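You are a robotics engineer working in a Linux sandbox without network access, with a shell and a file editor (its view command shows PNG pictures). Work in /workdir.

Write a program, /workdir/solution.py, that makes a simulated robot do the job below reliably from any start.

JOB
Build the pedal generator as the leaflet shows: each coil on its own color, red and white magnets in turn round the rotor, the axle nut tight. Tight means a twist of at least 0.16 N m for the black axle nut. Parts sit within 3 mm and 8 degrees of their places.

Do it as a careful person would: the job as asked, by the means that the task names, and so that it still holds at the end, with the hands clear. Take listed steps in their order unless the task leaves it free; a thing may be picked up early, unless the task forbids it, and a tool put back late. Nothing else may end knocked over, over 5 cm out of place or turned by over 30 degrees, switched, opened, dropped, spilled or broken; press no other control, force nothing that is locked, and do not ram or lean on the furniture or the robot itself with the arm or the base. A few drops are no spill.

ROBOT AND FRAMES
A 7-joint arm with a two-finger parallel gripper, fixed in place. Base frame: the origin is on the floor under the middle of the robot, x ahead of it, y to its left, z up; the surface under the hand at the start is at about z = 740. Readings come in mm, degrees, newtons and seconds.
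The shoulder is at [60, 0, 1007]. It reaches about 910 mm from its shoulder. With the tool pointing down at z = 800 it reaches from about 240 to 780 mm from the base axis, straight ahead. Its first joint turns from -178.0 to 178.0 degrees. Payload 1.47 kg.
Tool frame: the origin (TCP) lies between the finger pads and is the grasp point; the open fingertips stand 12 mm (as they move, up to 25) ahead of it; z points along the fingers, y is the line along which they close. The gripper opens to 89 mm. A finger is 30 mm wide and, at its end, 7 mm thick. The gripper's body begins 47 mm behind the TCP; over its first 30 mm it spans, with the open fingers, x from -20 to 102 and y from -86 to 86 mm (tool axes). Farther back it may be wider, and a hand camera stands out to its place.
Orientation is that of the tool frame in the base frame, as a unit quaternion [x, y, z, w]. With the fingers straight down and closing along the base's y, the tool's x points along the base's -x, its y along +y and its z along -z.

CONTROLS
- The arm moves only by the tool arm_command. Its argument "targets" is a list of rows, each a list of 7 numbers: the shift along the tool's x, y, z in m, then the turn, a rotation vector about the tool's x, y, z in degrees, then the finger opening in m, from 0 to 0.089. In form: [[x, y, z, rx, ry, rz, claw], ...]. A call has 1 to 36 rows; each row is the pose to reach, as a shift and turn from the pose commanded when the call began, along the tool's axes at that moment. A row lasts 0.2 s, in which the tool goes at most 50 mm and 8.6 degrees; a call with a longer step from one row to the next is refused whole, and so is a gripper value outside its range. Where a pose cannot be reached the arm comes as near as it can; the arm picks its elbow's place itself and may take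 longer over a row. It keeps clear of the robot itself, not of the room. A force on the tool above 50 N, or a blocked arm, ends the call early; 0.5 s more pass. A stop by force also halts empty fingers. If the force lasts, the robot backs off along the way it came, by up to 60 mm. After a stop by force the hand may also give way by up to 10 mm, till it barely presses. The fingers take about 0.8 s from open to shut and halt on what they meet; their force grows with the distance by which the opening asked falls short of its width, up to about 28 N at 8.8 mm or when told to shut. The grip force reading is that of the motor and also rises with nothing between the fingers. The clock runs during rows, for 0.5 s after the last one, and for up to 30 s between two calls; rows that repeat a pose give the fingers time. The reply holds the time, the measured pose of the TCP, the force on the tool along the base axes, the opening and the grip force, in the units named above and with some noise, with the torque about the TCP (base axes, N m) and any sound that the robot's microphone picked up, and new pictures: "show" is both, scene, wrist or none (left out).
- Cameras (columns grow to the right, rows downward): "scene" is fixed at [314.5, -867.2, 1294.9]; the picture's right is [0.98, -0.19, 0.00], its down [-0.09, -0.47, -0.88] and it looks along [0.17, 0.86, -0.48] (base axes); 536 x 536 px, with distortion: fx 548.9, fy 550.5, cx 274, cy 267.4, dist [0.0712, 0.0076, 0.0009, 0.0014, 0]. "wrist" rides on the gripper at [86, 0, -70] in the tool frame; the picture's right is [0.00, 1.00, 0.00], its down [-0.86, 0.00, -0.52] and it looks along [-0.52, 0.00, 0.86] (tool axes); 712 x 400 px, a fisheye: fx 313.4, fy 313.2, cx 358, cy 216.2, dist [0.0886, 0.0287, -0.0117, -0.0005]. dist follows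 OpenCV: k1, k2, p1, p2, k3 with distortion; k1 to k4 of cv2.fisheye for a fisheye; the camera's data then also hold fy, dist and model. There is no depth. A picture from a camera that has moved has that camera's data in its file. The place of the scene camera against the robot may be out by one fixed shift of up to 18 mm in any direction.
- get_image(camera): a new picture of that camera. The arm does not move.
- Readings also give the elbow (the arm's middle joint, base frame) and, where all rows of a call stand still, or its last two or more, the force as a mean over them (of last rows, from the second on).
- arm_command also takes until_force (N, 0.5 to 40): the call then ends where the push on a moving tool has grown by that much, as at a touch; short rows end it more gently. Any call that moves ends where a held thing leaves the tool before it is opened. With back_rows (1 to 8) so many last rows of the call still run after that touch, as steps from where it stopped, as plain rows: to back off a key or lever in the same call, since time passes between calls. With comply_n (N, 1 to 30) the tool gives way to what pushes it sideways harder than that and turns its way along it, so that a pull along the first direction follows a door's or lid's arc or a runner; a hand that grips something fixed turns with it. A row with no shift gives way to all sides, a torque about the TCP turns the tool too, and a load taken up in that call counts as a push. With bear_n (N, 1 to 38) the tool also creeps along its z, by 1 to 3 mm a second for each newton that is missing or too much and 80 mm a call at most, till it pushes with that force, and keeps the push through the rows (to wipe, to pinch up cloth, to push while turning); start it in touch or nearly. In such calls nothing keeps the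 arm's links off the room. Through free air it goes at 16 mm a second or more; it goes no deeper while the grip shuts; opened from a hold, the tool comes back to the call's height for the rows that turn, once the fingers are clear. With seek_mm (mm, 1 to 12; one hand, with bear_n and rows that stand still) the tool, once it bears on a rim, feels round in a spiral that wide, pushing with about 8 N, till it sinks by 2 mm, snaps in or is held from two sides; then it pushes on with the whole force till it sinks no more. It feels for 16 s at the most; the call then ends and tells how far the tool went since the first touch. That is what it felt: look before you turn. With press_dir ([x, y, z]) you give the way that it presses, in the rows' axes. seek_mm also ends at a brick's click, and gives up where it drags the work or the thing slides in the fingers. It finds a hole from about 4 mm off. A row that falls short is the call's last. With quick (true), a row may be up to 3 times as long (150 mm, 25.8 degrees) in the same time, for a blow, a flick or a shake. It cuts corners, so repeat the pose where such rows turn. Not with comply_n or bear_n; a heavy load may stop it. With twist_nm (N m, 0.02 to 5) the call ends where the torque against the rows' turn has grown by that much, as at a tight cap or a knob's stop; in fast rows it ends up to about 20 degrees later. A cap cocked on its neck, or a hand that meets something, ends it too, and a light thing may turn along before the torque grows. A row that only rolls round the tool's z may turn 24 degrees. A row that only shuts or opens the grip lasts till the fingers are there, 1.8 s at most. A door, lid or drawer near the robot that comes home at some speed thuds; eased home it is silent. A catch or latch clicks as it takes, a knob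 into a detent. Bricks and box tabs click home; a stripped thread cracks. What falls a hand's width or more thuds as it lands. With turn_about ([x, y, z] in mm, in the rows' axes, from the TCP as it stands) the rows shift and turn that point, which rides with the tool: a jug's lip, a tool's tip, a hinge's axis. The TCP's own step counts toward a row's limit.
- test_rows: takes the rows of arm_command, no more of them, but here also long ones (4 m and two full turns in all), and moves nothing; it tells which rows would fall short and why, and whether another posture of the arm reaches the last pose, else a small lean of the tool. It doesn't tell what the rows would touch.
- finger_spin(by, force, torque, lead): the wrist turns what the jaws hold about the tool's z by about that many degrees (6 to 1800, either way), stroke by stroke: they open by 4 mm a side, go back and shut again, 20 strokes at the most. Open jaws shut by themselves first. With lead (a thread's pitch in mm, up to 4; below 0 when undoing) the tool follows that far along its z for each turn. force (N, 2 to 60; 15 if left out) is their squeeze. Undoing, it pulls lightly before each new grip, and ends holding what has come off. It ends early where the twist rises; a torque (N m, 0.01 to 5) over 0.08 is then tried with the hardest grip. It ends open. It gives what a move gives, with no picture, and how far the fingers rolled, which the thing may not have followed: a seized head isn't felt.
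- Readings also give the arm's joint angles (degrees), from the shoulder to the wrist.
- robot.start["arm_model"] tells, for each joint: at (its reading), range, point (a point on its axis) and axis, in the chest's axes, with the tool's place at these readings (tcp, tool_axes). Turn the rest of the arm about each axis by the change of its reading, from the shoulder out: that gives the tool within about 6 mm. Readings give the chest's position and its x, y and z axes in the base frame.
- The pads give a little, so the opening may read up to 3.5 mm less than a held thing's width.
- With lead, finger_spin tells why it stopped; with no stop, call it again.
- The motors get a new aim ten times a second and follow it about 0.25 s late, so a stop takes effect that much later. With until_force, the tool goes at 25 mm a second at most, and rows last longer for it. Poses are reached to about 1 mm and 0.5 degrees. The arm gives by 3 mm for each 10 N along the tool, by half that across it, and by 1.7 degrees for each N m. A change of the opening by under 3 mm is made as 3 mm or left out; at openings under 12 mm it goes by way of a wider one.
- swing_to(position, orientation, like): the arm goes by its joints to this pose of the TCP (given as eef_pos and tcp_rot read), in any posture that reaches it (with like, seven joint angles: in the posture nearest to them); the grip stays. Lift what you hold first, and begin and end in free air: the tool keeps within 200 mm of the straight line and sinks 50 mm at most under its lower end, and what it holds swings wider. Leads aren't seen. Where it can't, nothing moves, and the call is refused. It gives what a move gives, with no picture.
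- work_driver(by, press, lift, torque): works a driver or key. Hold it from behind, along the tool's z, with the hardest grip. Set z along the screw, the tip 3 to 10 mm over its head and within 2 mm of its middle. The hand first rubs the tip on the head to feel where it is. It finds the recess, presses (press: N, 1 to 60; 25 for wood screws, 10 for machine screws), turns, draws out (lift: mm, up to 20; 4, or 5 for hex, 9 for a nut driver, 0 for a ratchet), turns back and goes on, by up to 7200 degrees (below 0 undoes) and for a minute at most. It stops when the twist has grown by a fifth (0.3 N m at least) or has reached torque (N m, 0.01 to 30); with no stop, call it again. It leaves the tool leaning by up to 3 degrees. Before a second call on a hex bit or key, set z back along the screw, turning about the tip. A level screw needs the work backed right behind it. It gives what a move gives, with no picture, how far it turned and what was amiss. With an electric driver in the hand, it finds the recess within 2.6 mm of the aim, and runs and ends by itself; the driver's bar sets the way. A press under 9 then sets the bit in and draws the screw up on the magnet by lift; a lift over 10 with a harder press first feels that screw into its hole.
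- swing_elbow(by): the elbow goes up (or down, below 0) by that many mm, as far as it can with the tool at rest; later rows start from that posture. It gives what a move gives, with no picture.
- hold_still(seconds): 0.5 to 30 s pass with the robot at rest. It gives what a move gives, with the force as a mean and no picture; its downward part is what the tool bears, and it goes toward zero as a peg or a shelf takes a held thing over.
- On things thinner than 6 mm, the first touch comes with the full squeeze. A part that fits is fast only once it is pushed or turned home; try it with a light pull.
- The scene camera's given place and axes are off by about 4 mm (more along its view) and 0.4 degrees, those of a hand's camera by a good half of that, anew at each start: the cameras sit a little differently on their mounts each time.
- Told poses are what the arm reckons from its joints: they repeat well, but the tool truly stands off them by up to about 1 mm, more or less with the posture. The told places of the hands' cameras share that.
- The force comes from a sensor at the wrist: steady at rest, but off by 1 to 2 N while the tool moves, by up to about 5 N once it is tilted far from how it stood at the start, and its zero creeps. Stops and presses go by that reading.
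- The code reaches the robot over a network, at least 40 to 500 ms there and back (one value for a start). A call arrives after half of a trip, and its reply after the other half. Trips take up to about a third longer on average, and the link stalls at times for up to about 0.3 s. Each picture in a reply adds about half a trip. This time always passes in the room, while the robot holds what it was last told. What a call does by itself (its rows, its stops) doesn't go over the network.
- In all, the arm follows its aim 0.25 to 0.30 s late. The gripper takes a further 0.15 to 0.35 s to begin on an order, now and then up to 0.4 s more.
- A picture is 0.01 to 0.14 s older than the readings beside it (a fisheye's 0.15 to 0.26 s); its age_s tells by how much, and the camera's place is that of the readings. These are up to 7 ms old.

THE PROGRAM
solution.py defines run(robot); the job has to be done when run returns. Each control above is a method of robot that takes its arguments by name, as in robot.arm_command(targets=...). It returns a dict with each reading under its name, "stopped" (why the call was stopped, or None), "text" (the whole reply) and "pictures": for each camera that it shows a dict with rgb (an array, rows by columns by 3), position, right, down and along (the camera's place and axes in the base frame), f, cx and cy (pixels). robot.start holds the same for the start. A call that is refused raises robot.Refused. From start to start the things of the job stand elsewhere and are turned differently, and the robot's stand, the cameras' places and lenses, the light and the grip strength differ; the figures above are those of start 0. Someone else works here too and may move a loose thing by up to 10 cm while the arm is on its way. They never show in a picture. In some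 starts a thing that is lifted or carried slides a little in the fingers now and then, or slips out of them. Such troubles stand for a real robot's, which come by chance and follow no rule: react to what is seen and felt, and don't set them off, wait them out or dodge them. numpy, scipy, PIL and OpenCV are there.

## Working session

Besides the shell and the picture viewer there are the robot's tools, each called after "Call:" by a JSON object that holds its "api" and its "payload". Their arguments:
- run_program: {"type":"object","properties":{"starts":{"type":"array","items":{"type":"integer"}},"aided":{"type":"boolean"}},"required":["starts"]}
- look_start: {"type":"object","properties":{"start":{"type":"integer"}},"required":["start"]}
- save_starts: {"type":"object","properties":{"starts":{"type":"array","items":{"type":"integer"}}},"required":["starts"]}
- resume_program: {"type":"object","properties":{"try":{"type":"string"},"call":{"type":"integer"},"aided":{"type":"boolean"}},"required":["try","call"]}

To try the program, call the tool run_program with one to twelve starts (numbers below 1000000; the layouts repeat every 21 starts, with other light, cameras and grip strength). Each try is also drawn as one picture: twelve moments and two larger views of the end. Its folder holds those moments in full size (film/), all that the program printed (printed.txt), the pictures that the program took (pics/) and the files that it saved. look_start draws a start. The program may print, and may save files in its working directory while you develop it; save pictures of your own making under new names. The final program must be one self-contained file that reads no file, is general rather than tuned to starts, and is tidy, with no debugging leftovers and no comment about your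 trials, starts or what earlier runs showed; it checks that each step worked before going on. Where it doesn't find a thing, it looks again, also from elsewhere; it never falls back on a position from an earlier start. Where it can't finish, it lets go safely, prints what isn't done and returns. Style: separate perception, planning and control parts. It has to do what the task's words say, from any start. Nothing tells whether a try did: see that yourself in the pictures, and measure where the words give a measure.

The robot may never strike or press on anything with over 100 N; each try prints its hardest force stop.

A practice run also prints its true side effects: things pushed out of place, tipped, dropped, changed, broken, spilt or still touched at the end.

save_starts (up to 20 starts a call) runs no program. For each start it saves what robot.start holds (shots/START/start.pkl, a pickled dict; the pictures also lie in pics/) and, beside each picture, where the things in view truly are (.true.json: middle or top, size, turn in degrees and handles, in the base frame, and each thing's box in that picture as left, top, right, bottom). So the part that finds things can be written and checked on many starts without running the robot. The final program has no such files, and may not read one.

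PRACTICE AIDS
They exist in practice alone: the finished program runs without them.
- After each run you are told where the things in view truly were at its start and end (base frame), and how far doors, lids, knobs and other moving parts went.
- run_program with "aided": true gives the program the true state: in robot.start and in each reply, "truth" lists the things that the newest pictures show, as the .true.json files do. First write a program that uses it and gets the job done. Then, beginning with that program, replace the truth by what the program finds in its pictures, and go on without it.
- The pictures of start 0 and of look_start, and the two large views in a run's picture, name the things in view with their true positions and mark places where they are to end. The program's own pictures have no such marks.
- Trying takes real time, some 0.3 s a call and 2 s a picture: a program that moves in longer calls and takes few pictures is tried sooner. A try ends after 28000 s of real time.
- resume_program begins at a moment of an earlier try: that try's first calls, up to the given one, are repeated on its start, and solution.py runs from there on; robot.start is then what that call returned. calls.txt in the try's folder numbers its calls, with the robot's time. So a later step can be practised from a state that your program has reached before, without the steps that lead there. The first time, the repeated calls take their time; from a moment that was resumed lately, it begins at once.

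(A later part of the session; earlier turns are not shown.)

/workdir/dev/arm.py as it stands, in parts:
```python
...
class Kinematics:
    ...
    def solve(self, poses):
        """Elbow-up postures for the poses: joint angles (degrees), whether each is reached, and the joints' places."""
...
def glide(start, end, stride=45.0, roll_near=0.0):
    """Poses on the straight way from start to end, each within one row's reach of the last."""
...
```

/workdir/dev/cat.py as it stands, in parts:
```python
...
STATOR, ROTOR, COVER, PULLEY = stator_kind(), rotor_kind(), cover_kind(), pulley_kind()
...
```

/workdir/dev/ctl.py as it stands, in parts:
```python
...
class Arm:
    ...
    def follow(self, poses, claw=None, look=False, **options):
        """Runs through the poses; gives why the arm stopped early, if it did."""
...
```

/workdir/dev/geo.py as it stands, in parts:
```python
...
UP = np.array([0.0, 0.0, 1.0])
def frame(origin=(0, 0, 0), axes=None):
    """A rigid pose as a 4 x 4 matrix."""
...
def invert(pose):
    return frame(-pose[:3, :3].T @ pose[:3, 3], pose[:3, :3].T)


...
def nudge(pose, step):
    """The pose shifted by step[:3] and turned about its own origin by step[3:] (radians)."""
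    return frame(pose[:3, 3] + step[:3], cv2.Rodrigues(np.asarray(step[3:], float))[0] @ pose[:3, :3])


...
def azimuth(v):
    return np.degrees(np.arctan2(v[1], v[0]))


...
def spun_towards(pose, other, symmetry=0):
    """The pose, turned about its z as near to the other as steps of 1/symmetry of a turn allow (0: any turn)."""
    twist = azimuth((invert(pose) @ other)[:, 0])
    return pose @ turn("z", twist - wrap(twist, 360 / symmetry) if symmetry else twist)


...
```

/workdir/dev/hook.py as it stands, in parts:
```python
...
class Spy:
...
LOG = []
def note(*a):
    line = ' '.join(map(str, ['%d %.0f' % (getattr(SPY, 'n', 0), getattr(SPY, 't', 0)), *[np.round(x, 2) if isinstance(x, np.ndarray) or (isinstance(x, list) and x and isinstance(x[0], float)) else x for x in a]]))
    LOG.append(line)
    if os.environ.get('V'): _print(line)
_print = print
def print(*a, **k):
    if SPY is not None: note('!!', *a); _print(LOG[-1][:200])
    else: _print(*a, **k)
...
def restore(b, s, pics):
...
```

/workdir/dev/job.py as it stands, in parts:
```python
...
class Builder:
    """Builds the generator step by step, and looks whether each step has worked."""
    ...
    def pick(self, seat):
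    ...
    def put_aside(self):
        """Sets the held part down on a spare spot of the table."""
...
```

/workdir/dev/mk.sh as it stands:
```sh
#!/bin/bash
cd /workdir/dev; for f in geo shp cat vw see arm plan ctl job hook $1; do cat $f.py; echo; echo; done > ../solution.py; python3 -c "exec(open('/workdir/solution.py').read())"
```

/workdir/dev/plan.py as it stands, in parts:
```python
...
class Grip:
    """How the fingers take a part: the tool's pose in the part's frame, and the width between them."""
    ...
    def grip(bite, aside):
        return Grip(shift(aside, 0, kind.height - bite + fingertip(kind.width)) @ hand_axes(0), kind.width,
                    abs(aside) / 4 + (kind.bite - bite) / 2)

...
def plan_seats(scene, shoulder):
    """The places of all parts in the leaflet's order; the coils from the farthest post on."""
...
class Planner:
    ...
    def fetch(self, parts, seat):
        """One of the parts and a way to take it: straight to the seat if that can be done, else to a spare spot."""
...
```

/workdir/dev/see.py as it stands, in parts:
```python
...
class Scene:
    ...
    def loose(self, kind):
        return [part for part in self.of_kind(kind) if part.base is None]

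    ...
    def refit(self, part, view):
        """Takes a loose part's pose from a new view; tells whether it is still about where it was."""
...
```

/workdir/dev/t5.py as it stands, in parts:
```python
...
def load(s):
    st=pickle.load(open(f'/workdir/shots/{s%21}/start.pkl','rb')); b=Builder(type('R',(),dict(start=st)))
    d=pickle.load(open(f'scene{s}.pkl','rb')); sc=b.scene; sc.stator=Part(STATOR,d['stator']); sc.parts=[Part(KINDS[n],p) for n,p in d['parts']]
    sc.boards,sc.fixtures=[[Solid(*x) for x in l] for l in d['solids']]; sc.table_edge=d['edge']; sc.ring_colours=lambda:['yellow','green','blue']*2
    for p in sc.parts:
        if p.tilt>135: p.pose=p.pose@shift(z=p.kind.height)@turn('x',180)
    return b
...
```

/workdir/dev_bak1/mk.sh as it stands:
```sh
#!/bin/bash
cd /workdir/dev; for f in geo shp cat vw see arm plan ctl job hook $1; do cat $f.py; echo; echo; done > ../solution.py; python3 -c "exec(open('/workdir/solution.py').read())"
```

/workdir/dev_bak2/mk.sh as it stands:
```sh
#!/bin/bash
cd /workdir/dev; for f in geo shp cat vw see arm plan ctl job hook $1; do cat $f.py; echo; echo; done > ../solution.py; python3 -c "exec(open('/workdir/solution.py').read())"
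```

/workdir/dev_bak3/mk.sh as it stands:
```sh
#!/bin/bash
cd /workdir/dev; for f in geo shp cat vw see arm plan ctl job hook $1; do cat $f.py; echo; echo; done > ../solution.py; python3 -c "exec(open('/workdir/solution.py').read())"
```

```bash
cd /workdir/dev; sed -n 261,520p see.py
```

```text
def box_round(points, top):
    (x, y), (length, width), angle = cv2.minAreaRect(np.float32(points))
    corner = np.array([length / 2 + 1, width / 2 + 1])
    return box((*-corner, TABLE - 20), (*corner, top)).moved(shift(x, y) @ turn("z", angle))


def leaflet_solid(points, stator):
    """The leaflet on its stand, from the straight foot of the white patch that it makes on the map."""
    towards, best = azimuth(points.mean(0) - stator[:2]), (0,)
    for bearing in towards + np.arange(-45, 45, 0.5):
        depth = points @ turn("z", bearing)[:2, 0]
        rise = np.convolve(np.bincount(np.int32(depth - depth.min())), np.r_[np.ones(5), -np.ones(5)])
        best = max(best, (rise.max(), bearing, depth.min() + rise.argmax() - 5))
    _, bearing, foot = best
    depth, across = (points @ turn("z", bearing)[:2, :2]).T
    across = across[(depth > foot) & (depth < foot + 25)]
    base = turn("z", bearing) @ shift(foot, 0, TABLE) @ turn("y", 28)
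    return box((0, across.min() - 5, -150), (300, across.max() + 5, 330)).moved(base)


class Scene:
    """What is known of the table: the views taken, the parts found and what stands in the way."""

    def __init__(self):
        self.views, self.correction = [], np.eye(4)
        self.stator, self.parts, self.boards, self.fixtures = None, [], [], []
        self.table_edge = None
        self.misses = []    # parts that weren't where they had been seen

    def add(self, view):
        view.remount(self.correction)
        self.views.append(view)

    def of_kind(self, kind):
        return [part for part in self.parts if part.kind is kind]

    def solids(self, without=()):
        own = [solid for part in (self.stator, *self.parts) if part not in without for solid in part.solids]
        return own + self.boards + self.fixtures

    def blockers(self, part, spot):
        """The solids of other parts that could hide something at this spot."""
        return [solid for other in (self.stator, *self.parts) if other is not part
                and np.linalg.norm(other.centre - spot) < other.kind.radius + 70 for solid in other.solids]

    def base(self, kind):
        return self.stator if kind is STATOR else self.of_kind(kind)[0]

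    def loose(self, kind):
        return [part for part in self.of_kind(kind) if part.base is None]

    def missing(self):
        return [kind for kind in LOOSE_KINDS if len(self.of_kind(kind)) < kind.count]

    def on_axle(self, part):
        return np.linalg.norm((part.centre - self.stator.centre)[:2]) < 3 and part.tilt < 8 and part.bottom < TABLE + AXLE_TOP

    def riders(self, base):
        """The parts that are fitted to the base, or to a part that is."""
        return [part for part in self.parts if part.base and base in (part.base, part.base.base)]

    def assembly(self, base):
        """The base with what rides on it, as one kind of thing. On the stator, the riders only hide edges."""
        shape, riders = Shape(), self.riders(base)
        covered = any(part.kind is COVER for part in riders)
        for part in (base, *riders):
            pose = invert(base.pose) @ part.pose
            if base is self.stator and part is not base:
                shape.solids += [solid.moved(pose) for solid in part.kind.shape.solids]
            elif not (covered and part.kind in MAGNETS):
                shape.include(HUB if covered and part.kind is ROTOR else part.kind.shape, pose)
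        return replace(base.kind, shape=shape)

    def displace(self, base, pose):
        pose = levelled(pose, base.pose[2, 3])
        for part in self.riders(base):
            part.pose = pose @ invert(base.pose) @ part.pose
        base.pose = pose

    def miscoloured(self, rotor, pose, view, blockers):
        """With the rotor at this pose, the share of its pockets in sight that show red though they hold no red magnet."""
        spots = np.c_[regular_polygon(8, POCKET_RADIUS + 8), np.full(8, POCKET_FLOOR + RED_MAGNET.height)]
        reds = [part.centre for part in self.of_kind(RED_MAGNET) if part.base]
        plain = [all(np.linalg.norm(red - spot) > 16 for red in reds) for spot in carry(rotor.pose, spots)]
        covers = [solid for part in self.riders(rotor) if part.kind not in MAGNETS for solid in part.solids]
        seen = view.shows(carry(pose, spots), [*blockers, *covers, *rotor.solids])
        red = view.sample(view.colours["red"], view.project(carry(pose, spots))) > 0
        return (seen & red & plain).sum() / (seen.sum() + 1)

    def track(self, view, with_rotor=False, blockers=(), thorough=False):
        """Takes the pose of the stator, and of the rotor on it, from a new view; tells whether it is about where it was."""
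        for base in [self.stator] + self.of_kind(ROTOR) * with_rotor:
            kind, fits = self.assembly(base), []
            for spin in [0] if base is self.stator else sorted(range(-90, 90, 5), key=abs):
                pose = refine(kind.shape, base.pose @ turn("z", spin), view, FLAT, (6, 4, 3, 2, 1.5, 1.2), blockers)
                score, in_sight = agreement(view, kind, pose, blockers)
                if base is not self.stator:
                    score -= 0.4 * self.miscoloured(base, pose, view, blockers)
                fits.append((score - min(abs(spin), 10) * (0.002 if thorough else 0.006) - abs(spin) / 2500, pose))
                if spin == 0 and not thorough and (score > 0.4 or len(self.riders(base)) > 8):
                    break
            score, pose = max(fits, key=lambda fit: fit[0])
            note("  " + kind.name, difference(pose, base.pose)[[0, 1, 5]] * (1, 1, 57), "%.2f %.2f" % (score, in_sight), len(fits))
            if score > (LIKELY if base is self.stator else FAINT):
                self.displace(base, pose)
            elif base is self.stator and in_sight > 0.1:
                return False
        return True

    def seated(self, kind, base, place, views):
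        """Tells whether the views show a part of this kind at this place, and if so counts it as fitted to the base."""
        blockers, fits = self.blockers(None, place[:3, 3]), []
        for view in views:
            pose = refine(kind.shape, place, view, GUIDED, blockers=blockers)
            score, in_sight = agreement(view, kind, pose, blockers)
            note("  seated", difference(pose, place) * (1, 1, 1, 57, 57, 57), "%.2f %.2f" % (score, in_sight))
            fits.append((score * (np.linalg.norm(difference(pose, place)[:3]) < 3), in_sight, azimuth(pose[:, 0])))
        scores, shares, spins = np.array(fits).T
        if scores @ shares <= LIKELY * shares.sum():
            return False
        self.parts.append(Part(kind, frame(place[:3, 3]) @ turn("z", spins[scores.argmax()]), base=base))
        return True

    def sight_stator(self, view, low, high):
        """The stator's pose as this view alone shows it, or None."""
        kind = self.assembly(self.stator) if self.stator else STATOR
        covered = any(rotor.base for rotor in self.of_kind(ROTOR))
        floor = Floor([view], low, high, PLATE)
        for spot in floor.peaks(replace(STATOR, colour="generator"))[:3] if covered else floor.gatherings(("black", *COILS), 75):
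            pose, _ = locate(STATOR, nearest_views([view], STATOR, spot), spot, 30, (TABLE,))
            if pose is not None:
                ray = (pose[:3, 3] - view.eye) / np.linalg.norm(pose[:3, 3] - view.eye)
                fits = [refine(kind.shape, frame(depth * ray) @ pose, view, FREE, (4, 3, 2, 1.5, 1.2)) for depth in (-10, -5, 0, 5, 10)]
                pose = max(fits, key=lambda fit: agreement(view, kind, fit)[0])
                score, in_sight = agreement(view, kind, pose)
                if score > SURE and in_sight > 0.4:
                    return pose

    def calibrate(self, near):
        """Finds the stator in each view, and corrects the camera's seat by the sightings that agree most."""
        sightings = [(view, self.sight_stator(view, near - 220, near + 220)) for view in self.views]
        sightings = [(view, pose) for view, pose in sightings if pose is not None]
        if not sightings:
            return False
        groups = [[one for one in sightings if np.linalg.norm(difference(one[1], pose)[:3]) < 15] for _, pose in sightings]
        group = max(groups, key=len)
        group = [(view, spun_towards(pose, group[0][1], STATOR.symmetry)) for view, pose in group]
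        self.correction = camera_correction(group)
        view, pose = sightings[-1]
        pose = view.told @ self.correction @ invert(view.pose) @ pose
        for one in self.views:
            one.remount(self.correction)
        self.stator = Part(STATOR, refine(STATOR.shape, levelled(pose), view, FLAT))
        return True

    def map_table(self):
        """Finds the boards, the cloth, the leaflet and the edge of the table in all the views."""
        floor = Floor(self.views, *WORKSPACE, BOARD - 2)
        wood, table = floor.share("wood"), floor.share("table")
        bare = cv2.morphologyEx(np.uint8(wood + table > 0.6), cv2.MORPH_OPEN, np.ones((15, 15)))
        self.table_edge = cv2.convexHull(np.float32(np.vstack(floor.blobs(bare, 15000))))
        self.boards = [box_round(points, BOARD) for points in floor.blobs(self.on_table(floor) & (wood > 0.6), 12000)]
        self.fixtures = [box_round(points, TABLE + 50) for points in floor.blobs(floor.share("teal") > 0.6, 5000)]
        far = np.linalg.norm(floor.points[..., :2], axis=-1) > 500
        paper = cv2.morphologyEx(np.uint8(far & (floor.share("white") > 0.4)), cv2.MORPH_CLOSE, np.ones((5, 5)))
        ahead = [points for points in floor.blobs(paper, 5000) if np.ptp(points, axis=0).max() > 200]
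        self.fixtures += [leaflet_solid(points, self.stator.centre) for points in ahead[:1]]

    def on_table(self, floor):
        corners = np.int32((self.table_edge[:, 0] - floor.low)[:, ::-1] / 2)
        return cv2.erode(cv2.fillConvexPoly(np.zeros(floor.cover.shape, np.uint8), corners, 1), np.ones((7, 7))) > 0

    def doubt(self, part):
        """How unlikely it is that a part rests like this, given where the boards are and where it was sought in vain."""
        misses = sum(one.kind is part.kind and np.linalg.norm(one.centre - part.centre) < 12 for one in self.misses)
        inset = -min(solid.distance_in_plan(part.centre) for solid in self.boards + self.stator.solids[:1])
        if part.astray:
            return 0.05 * misses
        if not part.flat:
            return 0.05 * misses + 0.1 * (inset > 5 or inset < -part.kind.radius - 8)
        return 0.05 * misses + 0.15 * (inset < -3 if part.bottom > BOARD - 1 else inset > 0)

    def lying(self, kind, floor):
        """Likely poses, with their scores, of unknown parts of this kind on the table or a board."""
        known = [solid for part in (self.stator, *self.parts) for solid in part.solids]
        allowed = self.on_table(floor) & floor.outside(known, 4) & floor.outside(self.fixtures, 14)
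        found = []
        for spot in floor.peaks(kind, allowed):
            if sum(score > SURE for _, score in found) >= kind.count - len(self.of_kind(kind)):
                break
            blockers = self.blockers(None, spot)
            views = nearest_views(floor.views, kind, spot, blockers)
            found.append(locate(kind, views, spot, 12 if kind.small else 18, (TABLE, BOARD), blockers, self.doubt))
        return found

    def fallen(self, kind, views, shaft):
        """Likely poses, with their scores, of a part that lies on the generator or is stuck at a spot of the shaft."""
        solids = [solid for part in (self.stator, *self.parts) if part.bottom > BOARD + 2 or part is self.stator for solid in part.solids]
        pitch, found = 14 if kind.small else 26, []
        tiles = self.stator.centre + np.mgrid[-104:105:pitch, -104:105:pitch, 0:1].reshape(3, -1).T
        tiles[:, 2] = np.max([(solid.distance_in_plan(tiles) < 0) * solid.corners()[:, 2].max() for solid in solids], 0)
        disc = np.c_[np.vstack([regular_polygon(12, kind.radius * share) for share in (0.4, 0.8)]), np.full(24, kind.height / 2)]
        for spot in (*tiles[tiles[:, 2] > TABLE], *shaft):
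            for view in nearest_views(views, kind, spot + UP * kind.height / 2, solids):
                if view.sample(view.colours[kind.colour], view.project(spot + disc)).mean() > 0.25:
                    pose, score = locate(kind, [view], spot, 0.75 * pitch, spot[2:], solids)
                    if score > LIKELY:
                        pose, score = triangulate(kind, pose, sorted(views, key=lambda one: one is not view), solids)
                        found.append((pose, score - self.doubt(Part(kind, pose))))
        [note("  fallen?", Part(kind, pose).centre, "tilt %.0f score %.2f" % (Part(kind, pose).tilt, score)) for pose, score in sorted(found, key=lambda one: -one[1])[:6]]
        return found

    def adopt(self, kind, fits, views, least):
        """Adds the parts of this kind that are missing, at the best of these poses."""
        for pose, score in sorted(fits, key=lambda fit: -fit[1]):
            if score > least and kind in self.missing():
                part = Part(kind, letter_up(views, pose) if kind in MAGNETS else pose, self.views.index(views[0]))
                rivals = [other for other in self.parts if other.base is None or other.kind is kind]
                if all(np.linalg.norm(part.centre - other.centre) > 13 for other in rivals):
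                    self.parts.append(part)
                    note("  found", kind.name, part.centre, "tilt %.0f score %.2f" % (part.tilt, score))

    def find_parts(self, views, low, high, least=LIKELY, elsewhere=None):
        """Adds the missing parts that these views show on the table, unless a pose from elsewhere (by kind) is likelier."""
        floor = Floor(views, low, high, BOARD + 8)
        for kind in self.missing():
            self.adopt(kind, self.lying(kind, floor) + (elsewhere or {}).get(kind, []), views, least)

    def refit(self, part, view):
        """Takes a loose part's pose from a new view; tells whether it is still about where it was."""
        views, blockers = self.views[part.since:], self.blockers(part, part.centre)
        others = nearest_views([one for one in views if one is not view], part.kind, part.centre, blockers)
        levels = [part.bottom] if part.astray else (TABLE, BOARD)
        pose, _ = locate(part.kind, [view] + others[:2], part.centre, 6, levels, blockers, self.doubt, None if part.flat else part.pose)
        score, in_sight = agreement(view, part.kind, pose, blockers)
        note("refit", part.kind.name, Part(part.kind, pose).centre - part.centre, "tilt %.0f>%.0f score %.2f %.2f" % (part.tilt, Part(part.kind, pose).tilt, score, in_sight))
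        if score > FAINT:
            part.pose = letter_up(views, pose) if part.kind in MAGNETS else pose
        return score > FAINT

    def ring_colours(self):
        """The colour of the ring round each post."""
        def vote(post, colour):
            ring = carry(self.stator.pose, np.c_[post + regular_polygon(16, 16), np.full(16, PLATE - TABLE)])
            return sum(view.sample(view.colours[colour], view.project(ring)) @ view.shows(ring).astype(float) for view in views)

        views = [view for view in self.views if agreement(view, STATOR, self.stator.pose)[0] > LIKELY]
        return [max(COILS, key=lambda colour: vote(post, colour)) for post in POSTS]
```

```bash
cd /workdir/runs; ls 033*/film 033*/pics; cat 033*/printed.txt; tail -n 15 033*/calls.txt | cut -c1-200; cat ../dev/r15.py; ls 032*; grep -n "" 032*/notes.txt | sed -n 1,40p | cut -c1-200
```

```text
033_start54/film:
00_0s.png
01_14s.png
02_21s.png
03_55s.png
04_68s.png
05_80s.png
06_85s.png
07_98s.png
08_110s.png
09_123s.png
10_130s.png
11_134s.png

033_start54/pics:
064_scene.json
064_scene.png
065_wrist.json
065_wrist.png
066_scene.json
066_scene.png
35 105.8 s arm_command
36 107.3 s arm_command
37 110.3 s arm_command
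38 111.9 s arm_command
39 112.8 s arm_command
40 116.9 s arm_command
41 118.5 s arm_command
42 120.0 s arm_command
43 123.2 s arm_command
44 125.8 s arm_command
45 127.3 s arm_command
46 129.4 s arm_command
47 129.8 s get_image
48 133.3 s arm_command
49 133.6 s get_image
def run(robot):
    L = pickle.load(open('/workdir/runs/032_start54/log.pkl', 'rb'))
    def body(b, mark):
        arm = b.arm; arm.claw = 0
        T = lambda r: [(t['name'][:6], t['centre']) for t in r['truth'] if 'coil' in t['name'] or 'rotor' in t['name']]
        note(arm.pose[:3, 3], arm.reading['joint angles'], arm.reading['wrist_force'])
        note('before', T(SPY.get_image(camera='scene')))
        goal = L['pics'][L['snaps']['7']['nviews'] + 1][1]
        top = frame(UP * (goal[2, 3] - arm.aim[2, 3])) @ arm.aim
        poses = glide(arm.aim, top) + glide(top, goal)
        note([p[:3, 3].round() for p in poses])
        arm.follow(poses, look=True); note(arm.pose[:3, 3], arm.reading['joint angles'], arm.reading['text'][-300:])
        note('after', T(SPY.get_image(camera='scene')))
    dev_run(robot, body, ('/workdir/runs/032_start54/log.pkl', '7'))
calls.txt
film
film.png
log.pkl
notes.txt
pics
printed.txt
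solution.py
1:9 24   found rotor [ 679.82 -358.01  773.7 ] tilt 0 score 0.68
2:9 24   found cover [ 265.7  -795.25  753.5 ] tilt 0 score 0.54
3:9 24   found pulley [ 363.62 -687.32  756.  ] tilt 0 score 0.75
4:9 24   found blue coil [ 605.46 -190.99  758.  ] tilt 0 score 0.66
5:9 24   found blue coil [ 399.25 -324.73  754.88] tilt 22 score 0.63
6:9 24   found green coil [ 503.87 -355.18  758.  ] tilt 0 score 0.66
7:9 24   found green coil [ 437.1 -271.8  750. ] tilt 0 score 0.60
8:9 24   found yellow coil [ 511.1  -260.22  758.  ] tilt 0 score 0.64
9:9 24   found yellow coil [ 507.76 -430.42  755.55] tilt 27 score 0.62
10:9 24   found red magnet [ 105.86 -756.05  746.8 ] tilt 90 score 0.63
11:9 24   found red magnet [  23.41 -528.77  748.5 ] tilt 0 score 0.63
12:9 24   found red magnet [ 214.72 -709.18  756.5 ] tilt 0 score 0.61
13:9 24   found red magnet [  87.23 -682.16  756.5 ] tilt 0 score 0.59
14:9 24   found nut [ 254.08 -510.71  750.69] tilt 34 score 0.52
15:9 24   found sleeve [ 598.36 -534.2   751.  ] tilt 90 score 0.49
16:9 24   found white magnet [  98.4  -612.66  750.43] tilt 90 score 0.62
17:9 24   found white magnet [ 191.69 -558.47  756.5 ] tilt 0 score 0.62
18:9 24   found white magnet [ 184.38 -668.87  756.5 ] tilt 0 score 0.60
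19:9 24   found white magnet [ 340.34 -624.25  756.5 ] tilt 0 score 0.58
20:9 24   found bearing [ 581.72 -456.66  752.5 ] tilt 0 score 0.68
21:9 24 == 6
22:10 49 refit sleeve [-0.44  0.09 -0.  ] tilt 90>90 score 0.60 1.00
23:12 54   at pick [-0.    0.78 -0.22 -0.04  0.17 -0.05] [-53.7  57.3  21.4  75.8 -78.3  40.6  96. ]
24:13 55   grip 21.6 27.8 [ 0.3 -0.2  0.1] [ 0.06  0.04 -0.02] straight False
25:15 62   swing [-166.7   24.3  120.2  120.6  -21.8   73.4  136.3] None
26:16 64     slide 0.3 tilt 2.8 gain 0.02
27:16 64   in hand [0.07 0.25 0.14 0.02 0.03 0.1 ] 0.23 1.00
28:16 64     truth-before [0.07 0.34 1.02] truth-fit [0.01 0.1  0.87] brass axle sleeve 167 15
29:18 68 STOP: stopped in row 5: the force on the tool changed by as much as was asked; the commanded pose now lies on the row's line, as far along as the tool got
30:18 68   set down True [ 0.87  0.32 -0.08]
31:22 78   swing [-54.3 -10.9  -1.3 121.6  -0.6  69.2 -44.7] None
32:23 80 refit sleeve [-1.78 -0.25 -2.37] tilt 15>0 score 0.62 1.00
33:24 83 refit sleeve [-0.46  0.02  0.  ] tilt 0>0 score 0.66 1.00
34:26 86   at pick [ 0.12  0.97 -0.46  0.31 -0.15  0.07] [-50.7  12.2  -3.5 137.4   2.   30.6  -3.6]
35:27 88   grip 0.0 22.4 [ 0.1 -0.2  0. ] [0.03 0.03 0.  ] straight True
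36:28 90 !! Trying again: the fingers have not closed on the sleeve as they should.
37:32 98   found sleeve [ 327.17 -283.02  750.85] tilt 0 score 0.61
38:33 102 refit sleeve [ 0.11 -0.87 -0.  ] tilt 0>0 score 0.66 1.00
39:35 106   at pick [-0.09  0.39  0.14 -0.   -0.    0.02] [-38.7   6.4  -7.8 145.7   1.9  28.    7.1]
40:36 108   grip 22.0 27.8 [0.2 0.  0.2] [0.02 0.02 0.  ] straight True
```

View /workdir/runs/033_start54/film.png

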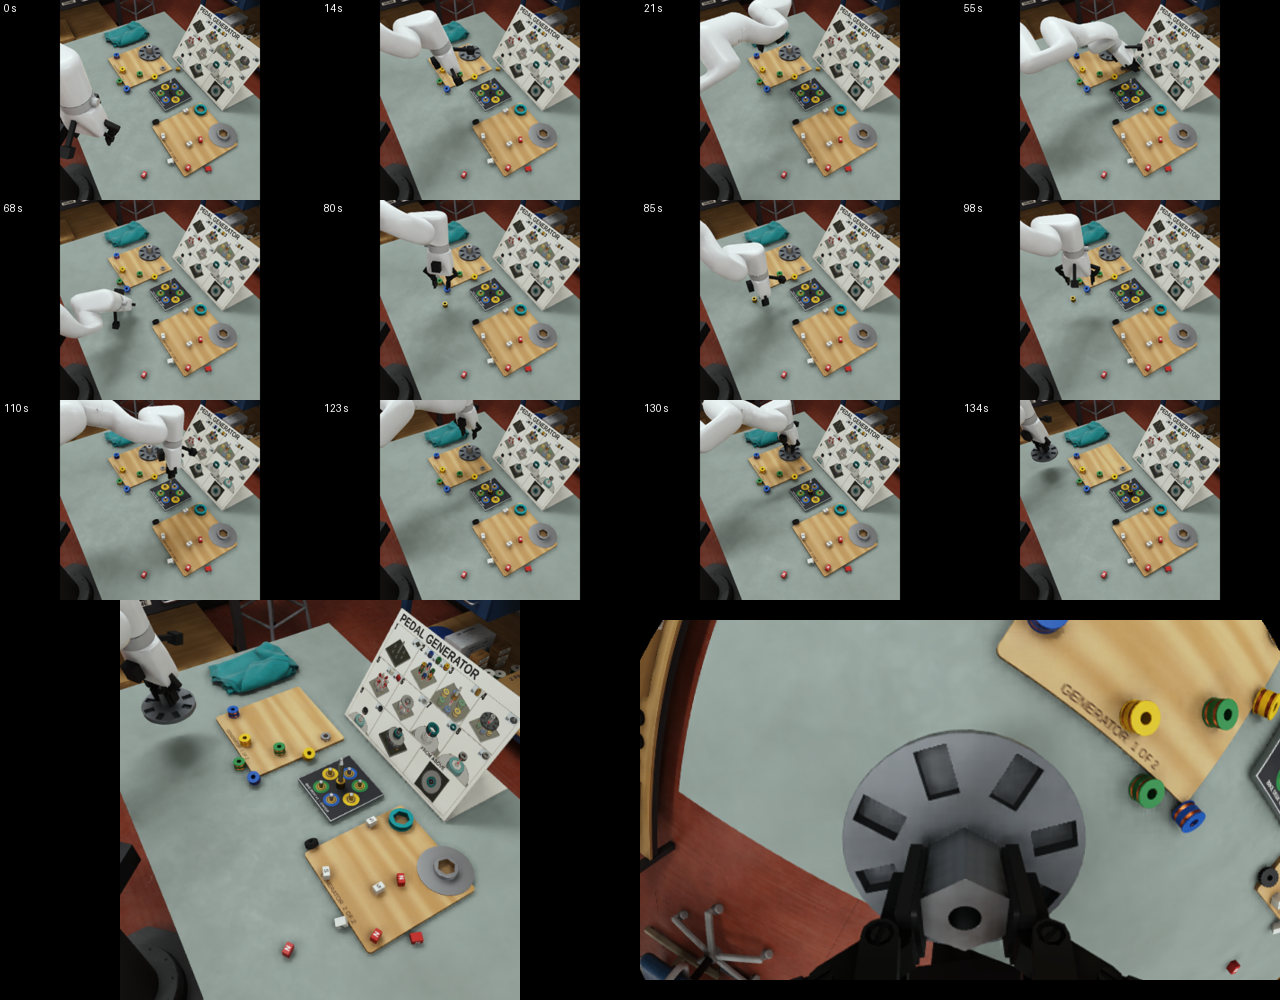

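```bash
cd /workdir/runs; sed -n 41,75p 032*/notes.txt | cut -c1-200; sed -n 40,52p 032*/calls.txt; ls 032*/film; ls 032*/pics | head -60 | tr '\n' ' '
```

```text
37 111     slide -0.1 tilt -0.1 gain -0.00
37 111   in hand [-0.38  0.24 -0.05  0.01 -0.07  0.01] 0.40 1.00
37 111     truth-before [-1.09 -0.    0.15] truth-fit [-0.73 -0.24  0.2 ] brass axle sleeve 180 0
37 111   stator [-0.35 -1.22  0.06] 0.76 0.95 1
40 117   down False [ 0.14 -0.19 -0.25 -0.1  -0.27  0.  ] [ 0.   0.2 -0.1] [-0.02  0.01  0.  ]
42 120   stator [-0.24  0.13  0.03] 0.80 0.95 1
42 120   seated [-0.    0.02 -0.18 -0.   -0.05  0.01] 0.52 0.54
42 120 == 7
43 124 refit rotor [ 0.62  0.67 -0.  ] tilt 0>0 score 0.65 1.00
45 128   at pick [ 0.02 -0.44 -1.04  0.23  0.03  0.16] [-33.2  55.6   4.1  64.1  -0.7  52.8 -19.2]
46 130   grip 32.0 27.8 [ 0.1  0.  -1.7] [0.01 0.03 0.  ] straight False
47 133     slide -3.6 tilt -0.1 gain 0.12
47 133   in hand [ 4.28  0.11 -2.28  0.58 -0.03 -0.73] 0.50 0.82
47 133     truth-before [ 4.28  0.75 -2.23] truth-fit [-0.01  0.43  0.05] magnet rotor 1 0
49 136 STOP: stopped in row 2: the force on the tool changed by as much as was asked; the commanded pose now lies on the row's line, as far along as the tool got
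49 136   set down True [-0.58 -0.28  7.55]
52 141 refit rotor [ 0.78  0.87 -1.96] tilt 0>5 score 0.62 1.00
54 145   at pick [-0.01  0.37  0.35 -0.08  0.21 -0.14] [-21.4   8.4   8.7 141.7  -7.6  25.4   7.7]
55 147   grip 32.0 27.8 [-0.9  0.5  1.1] [-0.1   0.02 -0.02] straight True
56 151     slide 3.1 tilt 0.1 gain 0.02
56 151   in hand [ 0.13  1.11  2.85 -0.03 -0.04  0.22] 0.57 0.84
56 151     truth-before [-0.42  0.55  3.36] truth-fit [-0.57 -0.55  0.52] magnet rotor 0 0
56 151   stator [-0.12  0.76  0.04] 0.82 0.31 1
59 157   down False [ 0.1  -0.89  0.32 -0.14 -0.06 -0.1 ] [-0.1 -1.6  2.8] [ 0.02 -0.04  0.01]
61 161   move None [ 0.43  0.45 -3.1   0.01  0.22  0.08] [-48.   40.3 -10.6  74.4   7.1  66.1   0. ]
61 161   stator [ 0.47 -0.57  0.01] 0.80 0.36 1
61 161   seated [-0.14  0.02 -0.31 -0.03 -0.23  0.18] 0.67 0.89
61 161 == 17
63 165 refit pulley [0.9 0.3 0. ] tilt 0>0 score 0.73 1.00
65 168   at pick [ 0.85  0.14 -0.08 -0.14 -0.13  0.17] [-59.8  58.7 -10.2  65.4  13.2  40.7  -7.9]
66 170   grip 53.6 28.3 [0.  0.1 0.2] [ 0.01 -0.01  0.01] straight False
67 174     slide -0.2 tilt -0.3 gain 0.00
67 174   in hand [ 0.11 -0.32 -0.14  0.06 -0.26 -0.05] 0.58 1.00
67 174     truth-before [-109.48  -81.79   90.03] truth-fit [-109.62  -81.47   90.15] blue coil 0 0
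69 177   set down True [-0.34 -0.29  0.29]
40 117.3 s arm_command
41 118.8 s arm_command
42 120.4 s arm_command
43 123.5 s arm_command
44 126.1 s arm_command
45 127.5 s arm_command
46 129.7 s arm_command
47 133.0 s arm_command
48 135.0 s arm_command
49 136.2 s arm_command
50 137.8 s arm_command
51 139.5 s arm_command
52 141.2 s arm_command
00_0s.png
01_49s.png
02_73s.png
03_111s.png
04_141s.png
05_177s.png
06_224s.png
07_278s.png
08_348s.png
09_567s.png
10_576s.png
11_586s.png
000_scene.json 000_scene.png 000_wrist.json 000_wrist.png 001_wrist.json 001_wrist.png 002_wrist.json 002_wrist.png 004_wrist.json 004_wrist.png 005_wrist.json 005_wrist.png 006_wrist.json 006_wrist.png 008_wrist.json 008_wrist.png 009_wrist.json 009_wrist.png 010_wrist.json 010_wrist.png 012_wrist.json 012_wrist.png 013_wrist.json 013_wrist.png 019_wrist.json 019_wrist.png 023_wrist.json 023_wrist.png 028_wrist.json 028_wrist.png 032_wrist.json 032_wrist.png 034_wrist.json 034_wrist.png 042_wrist.json 042_wrist.png 043_wrist.json 043_wrist.png 044_wrist.json 044_wrist.png 046_wrist.json 046_wrist.png 051_wrist.json 051_wrist.png 058_wrist.json 058_wrist.png 059_wrist.json 059_wrist.png 064_wrist.json 064_wrist.png 069_wrist.json 069_wrist.png 070_wrist.json 070_wrist.png 075_wrist.json 075_wrist.png 082_wrist.json 082_wrist.png 084_wrist.json 084_wrist.png 
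```

View /workdir/runs/032_start54/film.png

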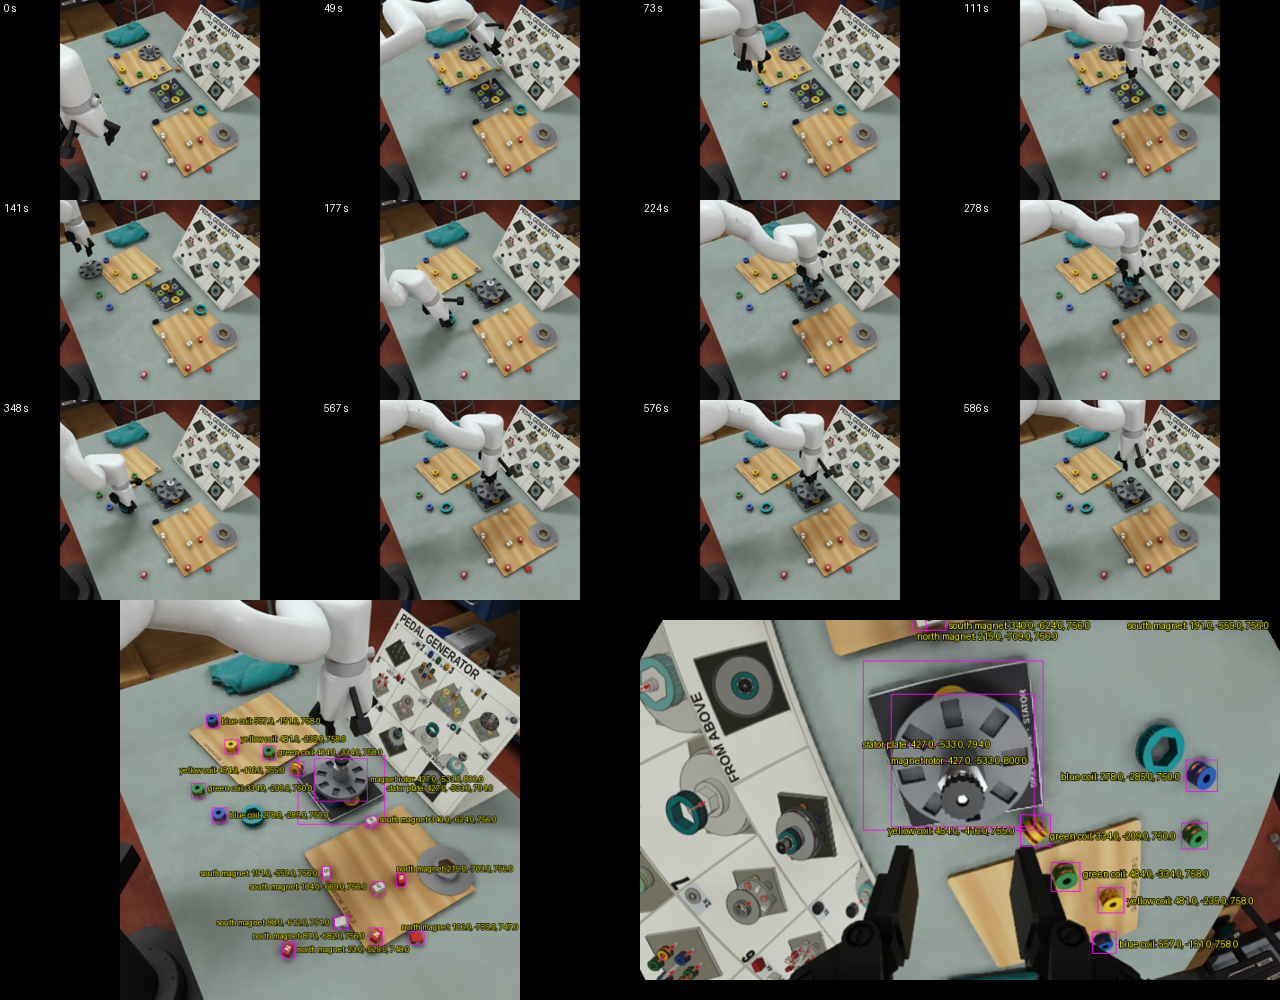

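```bash
cd /workdir/dev; cat r14.py; cat lg.py t5.py; ./mk.sh r14; diff ../solution.py ../runs/032_start54/solution.py
```

```text
def truth_of(r, name):
    return [(t['centre'], t.get('yaw'), t.get('tilt')) for t in r.get('truth', []) if name in t['name']]
def nut_probe(b):
    arm = b.arm; nut = b.scene.of_kind(NUT)[0]
    tool = shift(*nut.pose[:2, 3], nut.pose[2, 3] + NUT.height - 9 + fingertip(29.3)) @ hand_axes(azimuth(arm.pose[:, 0]))
    b.move([frame(UP * 15) @ tool], 44, look=True); note('  truth', truth_of(arm.reading, 'nut'), truth_of(arm.reading, 'stator'), truth_of(arm.reading, 'rotor'))
    b.move([tool], until_force=6); b.move([arm.aim] * 2, 0)
    base = arm.pose; cmd = 0
    for step in (0, 0.5, 1, 2, 4, 8, 8, 8):
        r = SPY.arm_command(targets=[[0, 0, 0, 0, 0, step * k / 4, 0] for k in (1, 2, 3, 4, 4, 4, 4)], show='both'); arm.reading = r; cmd += step
        note('  probe %.2f' % cmd, 'yaw %.2f' % np.degrees(difference(arm.pose, base)[5]), r['ft_torque'], r['wrist_force'], r['gripper_width'], r['stopped'], truth_of(r, 'nut'), truth_of(r, 'stator'), truth_of(r, 'rotor'))
    arm.aim = arm.pose; b.move([arm.aim] * 2, 44)
def battery(b, seat, errors):
    arm = b.arm; tool = b.planner.place(b.grip, [b.planner.seat_goals(seat)], arm.wrist_roll)
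    for n, (x, y, z, spin) in enumerate(errors):
        view = b.travel(b.hover(tool, b.grip.width)[0]); b.fit_in_hand(view); goal = b.goal(seat, view, thorough=False); tool = goal @ b.grip.tool
        goal = shift(x, y, z) @ goal @ turn('z', spin)
        above = frame(UP * (seat.entry + 6)) @ goal @ b.grip.tool
        b.move([frame(UP * (arm.aim[2, 3] - above[2, 3])) @ above, above])
        h = b.lower(seat, goal, n); note('RESULT', x, y, z, spin, 'way', n % 6, 'h %.1f' % h)
        if n == 0 and h < 3:
            at = arm.pose
            for d in ((-1.5, 0), (1.5, 0), (0, -1.5), (0, 1.5), (0, 0)):
                b.move([shift(*d) @ at] * 4); note('  play', d, difference(arm.pose, at)[:3], arm.reading['wrist_force'])
def run(robot):
    def body(b, mark):
        b.survey(); seats = plan_seats(b.scene, b.shoulder); b.extra = [(s.kind.name, s.base.name, s.pose, s.entry, s.drop) for s in seats]
        for k in (6, 7):
            mark('%d' % k); b.fit(seats[k])
        mark('17')
        while True:
            b.pick(seats[17])
            if b.grip.straight: break
            b.put_aside()
        mark('held')
        battery(b, seats[17], [(0, 0, 0, 0), (1.6, 0, 0, 0), (-1.6, 0, 0, 3), (0, 1.6, 1.5, 0), (0, -1.6, -1.5, -3), (1.2, 1.2, 0, 5), (-1.2, -1.2, 0, -5), (1.2, -1.2, 0, 2), (-1.2, 1.2, 0, -2), (0, 0, 0, 0)])
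        b.put_aside()
        for k in (18, 19):
            mark('%d' % k); b.fit(seats[k])
        mark('20'); nut_probe(b); mark('21')
        b.withdraw()
    dev_run(robot, body)
from data import *
def loadlog(run):
    L=pickle.load(open(glob.glob(f'/workdir/runs/{run}*/log.pkl')[0],'rb')); b=Builder(type('R',(),dict(start=L['start']))); last=list(L['snaps'].values())[-1]
    restore(b,dict(last,nviews=len(L['pics'])),L['pics']); return b,L
def over(v,items,c,w=200,size=600):
    k=size/w; M=np.array([[k,0,size/2-k*c[0]],[0,k,size/2-k*c[1]]]); im=cv2.warpAffine(v.rgb,M,(size,size),flags=cv2.INTER_CUBIC)
    for i,(kind,pose) in enumerate(items):
        for p in v.outline(kind.shape,pose)[1]: cv2.circle(im,tuple(np.round(M@[*p,1]).astype(int)),1,[(255,0,255),(0,255,255),(255,255,0)][i%3],-1)
    return im
from lg import *
def load(s):
    st=pickle.load(open(f'/workdir/shots/{s%21}/start.pkl','rb')); b=Builder(type('R',(),dict(start=st)))
    d=pickle.load(open(f'scene{s}.pkl','rb')); sc=b.scene; sc.stator=Part(STATOR,d['stator']); sc.parts=[Part(KINDS[n],p) for n,p in d['parts']]
    sc.boards,sc.fixtures=[[Solid(*x) for x in l] for l in d['solids']]; sc.table_edge=d['edge']; sc.ring_colours=lambda:['yellow','green','blue']*2
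    for p in sc.parts:
        if p.tilt>135: p.pose=p.pose@shift(z=p.kind.height)@turn('x',180)
    return b
rng=np.random.default_rng(0)
def noisy(g): return Grip(g.tool@nudge(np.eye(4),rng.normal(size=6)*(.6,.5,.6,.003,.012,.005)),g.width)
if __name__=='__main__':
  for s in map(int,sys.argv[1:]):
    b=load(s); sc=b.scene; pl=b.planner; out=[]; t0=time.time()
    for seat in plan_seats(sc,b.shoulder):
        txt=''; done=False
        for k in range(4):
            t1=time.time(); part,tr=pl.fetch(sorted(sc.loose(seat.kind),key=lambda p:-p.since),seat)
            if tr is None:
                txt+=' FAIL'+''.join('(t%.0f r%.0f)'%(p.tilt,np.hypot(*(p.centre[:2]-[60,0]))) for p in sc.loose(seat.kind)); break
            sc.parts.remove(part); g=noisy(tr.grip); j0=b.arm.kinematics.solve([tr.pick])[0][0,6]
            tool=pl.place(g,[pl.seat_goals(seat)],j0) if tr.grip.straight else None; direct=tool is not None; t=part.tilt
            if not direct:
                tool=pl.place(g,list(pl.spare_goals(part)),j0)
                if tool is None: txt+=' NOPLACE'; break
            j=b.arm.kinematics.solve([tool])[0][0,6]
            if (not direct and seat.kind is not COVER) or tr.grip.cost>1.9 or max(abs(j),abs(j0))>155 or time.time()-t1>5: txt+=' %s(t%.0f c%.1f J%.0f,%.0f l%.0f,%.0f %.0fs)'%('d' if direct else 'S' if tr.grip.straight else 'R',t,tr.grip.cost,j0,j,angle_between(tr.pick[:3,2],-UP),angle_between(tool[:3,2],-UP),time.time()-t1)
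            if direct: done=True; break
            part.pose=tool@invert(g.tool); part.since=k+1
            if part.tilt<20: part.pose=shift(*part.centre[:2],740)@turn('z',azimuth(part.pose[:,0]))
            sc.parts.append(part)
        if not done:
            txt+=' !!'
            if tr is None and sc.loose(seat.kind): sc.parts.remove(sc.loose(seat.kind)[0])
        base=sc.base(seat.base); sc.parts.append(Part(seat.kind,base.pose@seat.pose,base=base))
        if txt: out.append(seat.kind.name[:7]+txt)
    print(s,'%.0fs'%(time.time()-t0),'; '.join(out),flush=True)
1276c1276
<     return [LeadIn(16.3 * flat, 8 * np.cross(UP, (*flat, 0)), np.outer((3.8, -0.3, -1.8), flat), True) for flat in flats]
---
>     return [LeadIn(16.3 * flat, 8 * np.cross(UP, (*flat, 0)), np.outer((3.8, -0.3, -0.9), flat), True) for flat in flats]
1481,1482c1481,1482
<         """Goes to the goal by the joints, into the plain posture; tells whether the robot has allowed that."""
<         try:
---
>         """Goes to the goal by the joints, into the plain posture, if the robot allows that."""
>         with suppress(self.robot.Refused):
1485,1488c1485
<         except self.robot.Refused as why:
<             note("  swing refused", why)
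<             return False
<         self.aim = self.pose
---
>             self.aim = self.pose
1490d1486
<         return True
1563,1567c1559,1560
<         bearing = wrap(azimuth(self.arm.aim[:, 0]) - heading)
<         self.go_over(rest @ hand_axes(bearing))
<         for one in (-self.arm.kinematics.solve(goal)[0][0, 6], bearing, 0):
<             if self.arm.swing(rest @ hand_axes(np.clip(one, -140, 140))):
<                 break
---
>         self.go_over(rest @ hand_axes(azimuth(self.arm.aim[:, 0]) - heading))
>         self.arm.swing(rest @ hand_axes(-np.clip(self.arm.kinematics.solve(goal)[0][0, 6], -140, 140)))
1759c1752
<         stages = [(stage, dip) for stage in (0.33, 0.67, 1, 1.25, 1.5, 1.75, 2)]
---
>         stages = [(stage, dip) for stage in (0.33, 0.67, 1, 1.25, 1.5, 1.75, 2)] + [(2, dip + 1.5), (2.5, dip + 3.5), (3, dip + 3.5)]
1761,1763c1754,1755
<             entry = self.feel_for_wall(entry @ way.pose(0, dip), entry @ way.pose(1, dip)) @ entry
<             stages = [(stage, dip - 0.8) for stage in (1.2, 1.4, 1.6, 1.8, 2)]
<         return [entry @ way.pose(*stage) for stage in (*stages, (2, dip + 1.5), (2.5, dip + 3.5), (3, dip + 3.5))]
---
>             entry, stages = self.feel_for_wall(entry @ way.pose(0, dip), entry @ way.pose(1, dip)) @ entry, stages[3:]
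>         return [entry @ way.pose(*stage) for stage in stages]
1810c1802
<             if arm.spin(PITCH, 1.6 * TIGHT):
---
>             if arm.spin(PITCH, 1.4 * TIGHT):
1812c1804
<                 self.tight = self.move([arm.aim @ turn("z", roll) for roll in np.arange(0.7, 20, 0.7)], twist_nm=1.25 * TIGHT)
---
>                 self.tight = self.move([arm.aim @ turn("z", roll) for roll in np.arange(0.4, 4, 0.4)], twist_nm=1.2 * TIGHT)
```

```bash
cd /workdir/dev; cat data.py; cat > t14.py <<'E'
from lg import *
L=pickle.load(open('/workdir/runs/032_start54/log.pkl','rb'))
class R:
    start=L['start']; Refused=ValueError
    def arm_command(self,targets,**k):
        for r in targets:
            p=b.arm.aim@nudge(np.eye(4),np.r_[np.array(r[:3])*1000,np.radians(r[3:6])]); print(p[:3,3].round(1),p[:3,2].round(2),azimuth(p[:,0]).round(), b.arm.kinematics.solve(p)[0][0].round())
        raise SystemExit
b=Builder(R()); s=L['snaps']['7']; restore(b,dict(s,nviews=s['nviews']+1),L['pics'])
seats=plan_seats(b.scene,b.shoulder); part=b.scene.loose(ROTOR)[0]; b.scene.refit(part,b.scene.views[-1]); _,tr=b.planner.fetch([part],seats[7])
print(tr.pick.round(2)); arm=b.arm
arm.reading=dict(arm.reading,eef_pos=tr.pick[:3,3],tcp_rot=Rotation.from_matrix(tr.pick[:3,:3]).as_quat(),gripper_width=32); arm.reading['joint angles']=[-32.6,55.4,3.2,64.3,0,52.7,-19.1]; arm.aim=arm.pose; arm.claw=0
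pose=spun_towards(tr.pick@invert(tr.grip.tool),part.pose); b.scene.parts.remove(part); b.held=part; b.grip=b.first_grip=Grip(invert(pose)@arm.pose,32.3)
print(L['pics'][s['nviews']+1][1].round(2))
b.put_aside()
E
python3 t14.py
```

```text
import pickle,glob,sys,time
for f in ('geo','shp','cat','vw','see','arm','plan','ctl','job','hook'): exec(compile(open(f'/workdir/dev/{f}.py').read(),f'/workdir/dev/{f}.py','exec'))
np.set_printoptions(suppress=True,precision=2,linewidth=170)
def toolpose(r): return frame(r['eef_pos'],Rotation.from_quat(r['tcp_rot']).as_matrix())
RUNS={int(p.split('start')[1].split('/')[0]):p for p in sorted(glob.glob('/workdir/runs/00[67]_*/log.pkl'))}
def survey(s):
    L=pickle.load(open(RUNS[s],'rb')); T={}
    for r,p in L:
        for t in r['truth']: T[(t['name'],tuple(t['centre']))]=t
    return [View(p,toolpose(r),r['gripper_width']) for r,p in L],list(T.values())
[[   0.97   -0.2     0.14  679.08]
 [  -0.2    -0.98   -0.03 -357.06]
 [   0.14   -0.     -0.99  793.34]
 [   0.      0.      0.      1.  ]]
[[  0.96  -0.23   0.14 477.9 ]
 [ -0.22  -0.97  -0.03 -96.1 ]
 [  0.14  -0.    -0.99 904.3 ]
 [  0.     0.     0.     1.  ]]
[ 679.1 -357.1  830.5] [ 0.14 -0.03 -0.99] -12.0 [-31.  53.   0.  63.   3.  57. -21.]
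[ 679.1 -357.1  867.7] [ 0.14 -0.03 -0.99] -12.0 [-31.  50.   0.  61.   3.  61. -20.]
[ 679.1 -357.1  904.9] [ 0.14 -0.03 -0.99] -12.0 [-31.  49.   0.  57.   3.  67. -20.]
[ 653.9 -324.5  904.9] [ 0.14 -0.03 -0.99] -12.0 [-29.  39.   0.  75.   3.  59. -19.]
[ 628.7 -291.9  904.9] [ 0.14 -0.03 -0.99] -12.0 [-28.  30.   0.  88.   3.  54. -17.]
[ 603.5 -259.4  904.9] [ 0.14 -0.03 -0.99] -12.0 [-26.  23.   0.  99.   3.  50. -15.]
[ 578.3 -226.8  904.9] [ 0.14 -0.03 -0.99] -12.0 [-24.  16.   0. 109.   2.  47. -13.]
[ 553.1 -194.3  904.9] [ 0.14 -0.03 -0.99] -13.0 [-22.  10.   0. 118.   2.  45. -11.]
[ 528.  -161.7  904.9] [ 0.14 -0.03 -0.99] -13.0 [-19.   4.   0. 126.   1.  43.  -8.]
[ 502.8 -129.1  904.9] [ 0.14 -0.03 -0.99] -13.0 [-16.  -2.   0. 133.   1.  42.  -4.]
[477.6 -96.6 904.9] [ 0.14 -0.03 -0.99] -13.0 [-13.  -8.   0. 139.   0.  41.   0.]
[477.6 -96.6 904.9] [ 0.14 -0.03 -0.99] -13.0 [-13.  -8.   0. 139.   0.  41.   0.]
[477.6 -96.6 904.9] [ 0.14 -0.03 -0.99] -13.0 [-13.  -8.   0. 139.   0.  41.   0.]
```

```bash
cd /workdir/dev; cat > r15.py <<'E'
def run(robot):
    L = pickle.load(open('/workdir/runs/032_start54/log.pkl', 'rb'))
    def body(b, mark):
        arm = b.arm; arm.claw = 0
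        T = lambda r: [(t['name'][:6], t['centre']) for t in r['truth'] if 'coil' in t['name'] or 'rotor' in t['name']]
        goal = L['pics'][L['snaps']['7']['nviews'] + 1][1]
        top = frame(UP * (goal[2, 3] - arm.aim[2, 3])) @ arm.aim
        poses = glide(arm.aim, top) + glide(top, goal)
        time.sleep(0.25)
        arm.follow(poses, look=True); note(arm.pose[:3, 3], arm.reading['joint angles'])
        note('after', T(SPY.get_image(camera='scene')))
    global SPY
    SPY = Spy(robot); SPY.start = dict(L['start'], **{k: v for k, v in robot.start.items() if k != 'arm_model'}); b = Builder(SPY); body(b, None); _print('\n'.join(LOG))
E
./mk.sh r15
```

```text
(no output)
```

Call:
{"api": "resume_program", "payload": {"try": "032_start54", "call": 46, "aided": true}}

```text
start 54: the program ran to its end; ended at 134 s after 2 calls; force stops 0; side effects: gen rotor is still touched; picture: runs/034_start54/film.png
truly, at the start (base frame, mm): stator plate middle [427.0, -533.0, 794.0], turned -134.0 degrees; yellow coil middle [507.0, -432.0, 755.0], turned 84.0 degrees; green coil middle [504.0, -356.0, 758.0], turned 69.0 degrees; blue coil middle [398.0, -325.0, 755.0], turned -28.0 degrees; yellow coil middle [511.0, -261.0, 758.0], turned 9.0 degrees; green coil middle [437.0, -273.0, 750.0], turned -24.0 degrees; blue coil middle [605.0, -192.0, 758.0], turned -134.0 degrees; brass axle sleeve middle [598.0, -534.0, 751.0], turned 7.0 degrees; magnet rotor middle [680.0, -357.0, 774.0], turned 48.0 degrees; north magnet middle [106.0, -755.0, 747.0], turned 114.0 degrees; south magnet middle [340.0, -624.0, 756.0], turned -43.0 degrees; north magnet middle [215.0, -709.0, 756.0], turned -162.0 degrees; south magnet middle [184.0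, -669.0, 756.0], turned -45.0 degrees; north magnet middle [87.0, -682.0, 756.0], turned -20.0 degrees; south magnet middle [191.0, -559.0, 756.0], turned -158.0 degrees; north magnet middle [23.0, -529.0, 748.0], turned -11.0 degrees
truly, at the end (base frame, mm): 
1 133 [477.6 -96.5 904.1] [-24.1  -8.3  10.9 139.2   2.7  41.1  -2.3]
2 133 after []
```

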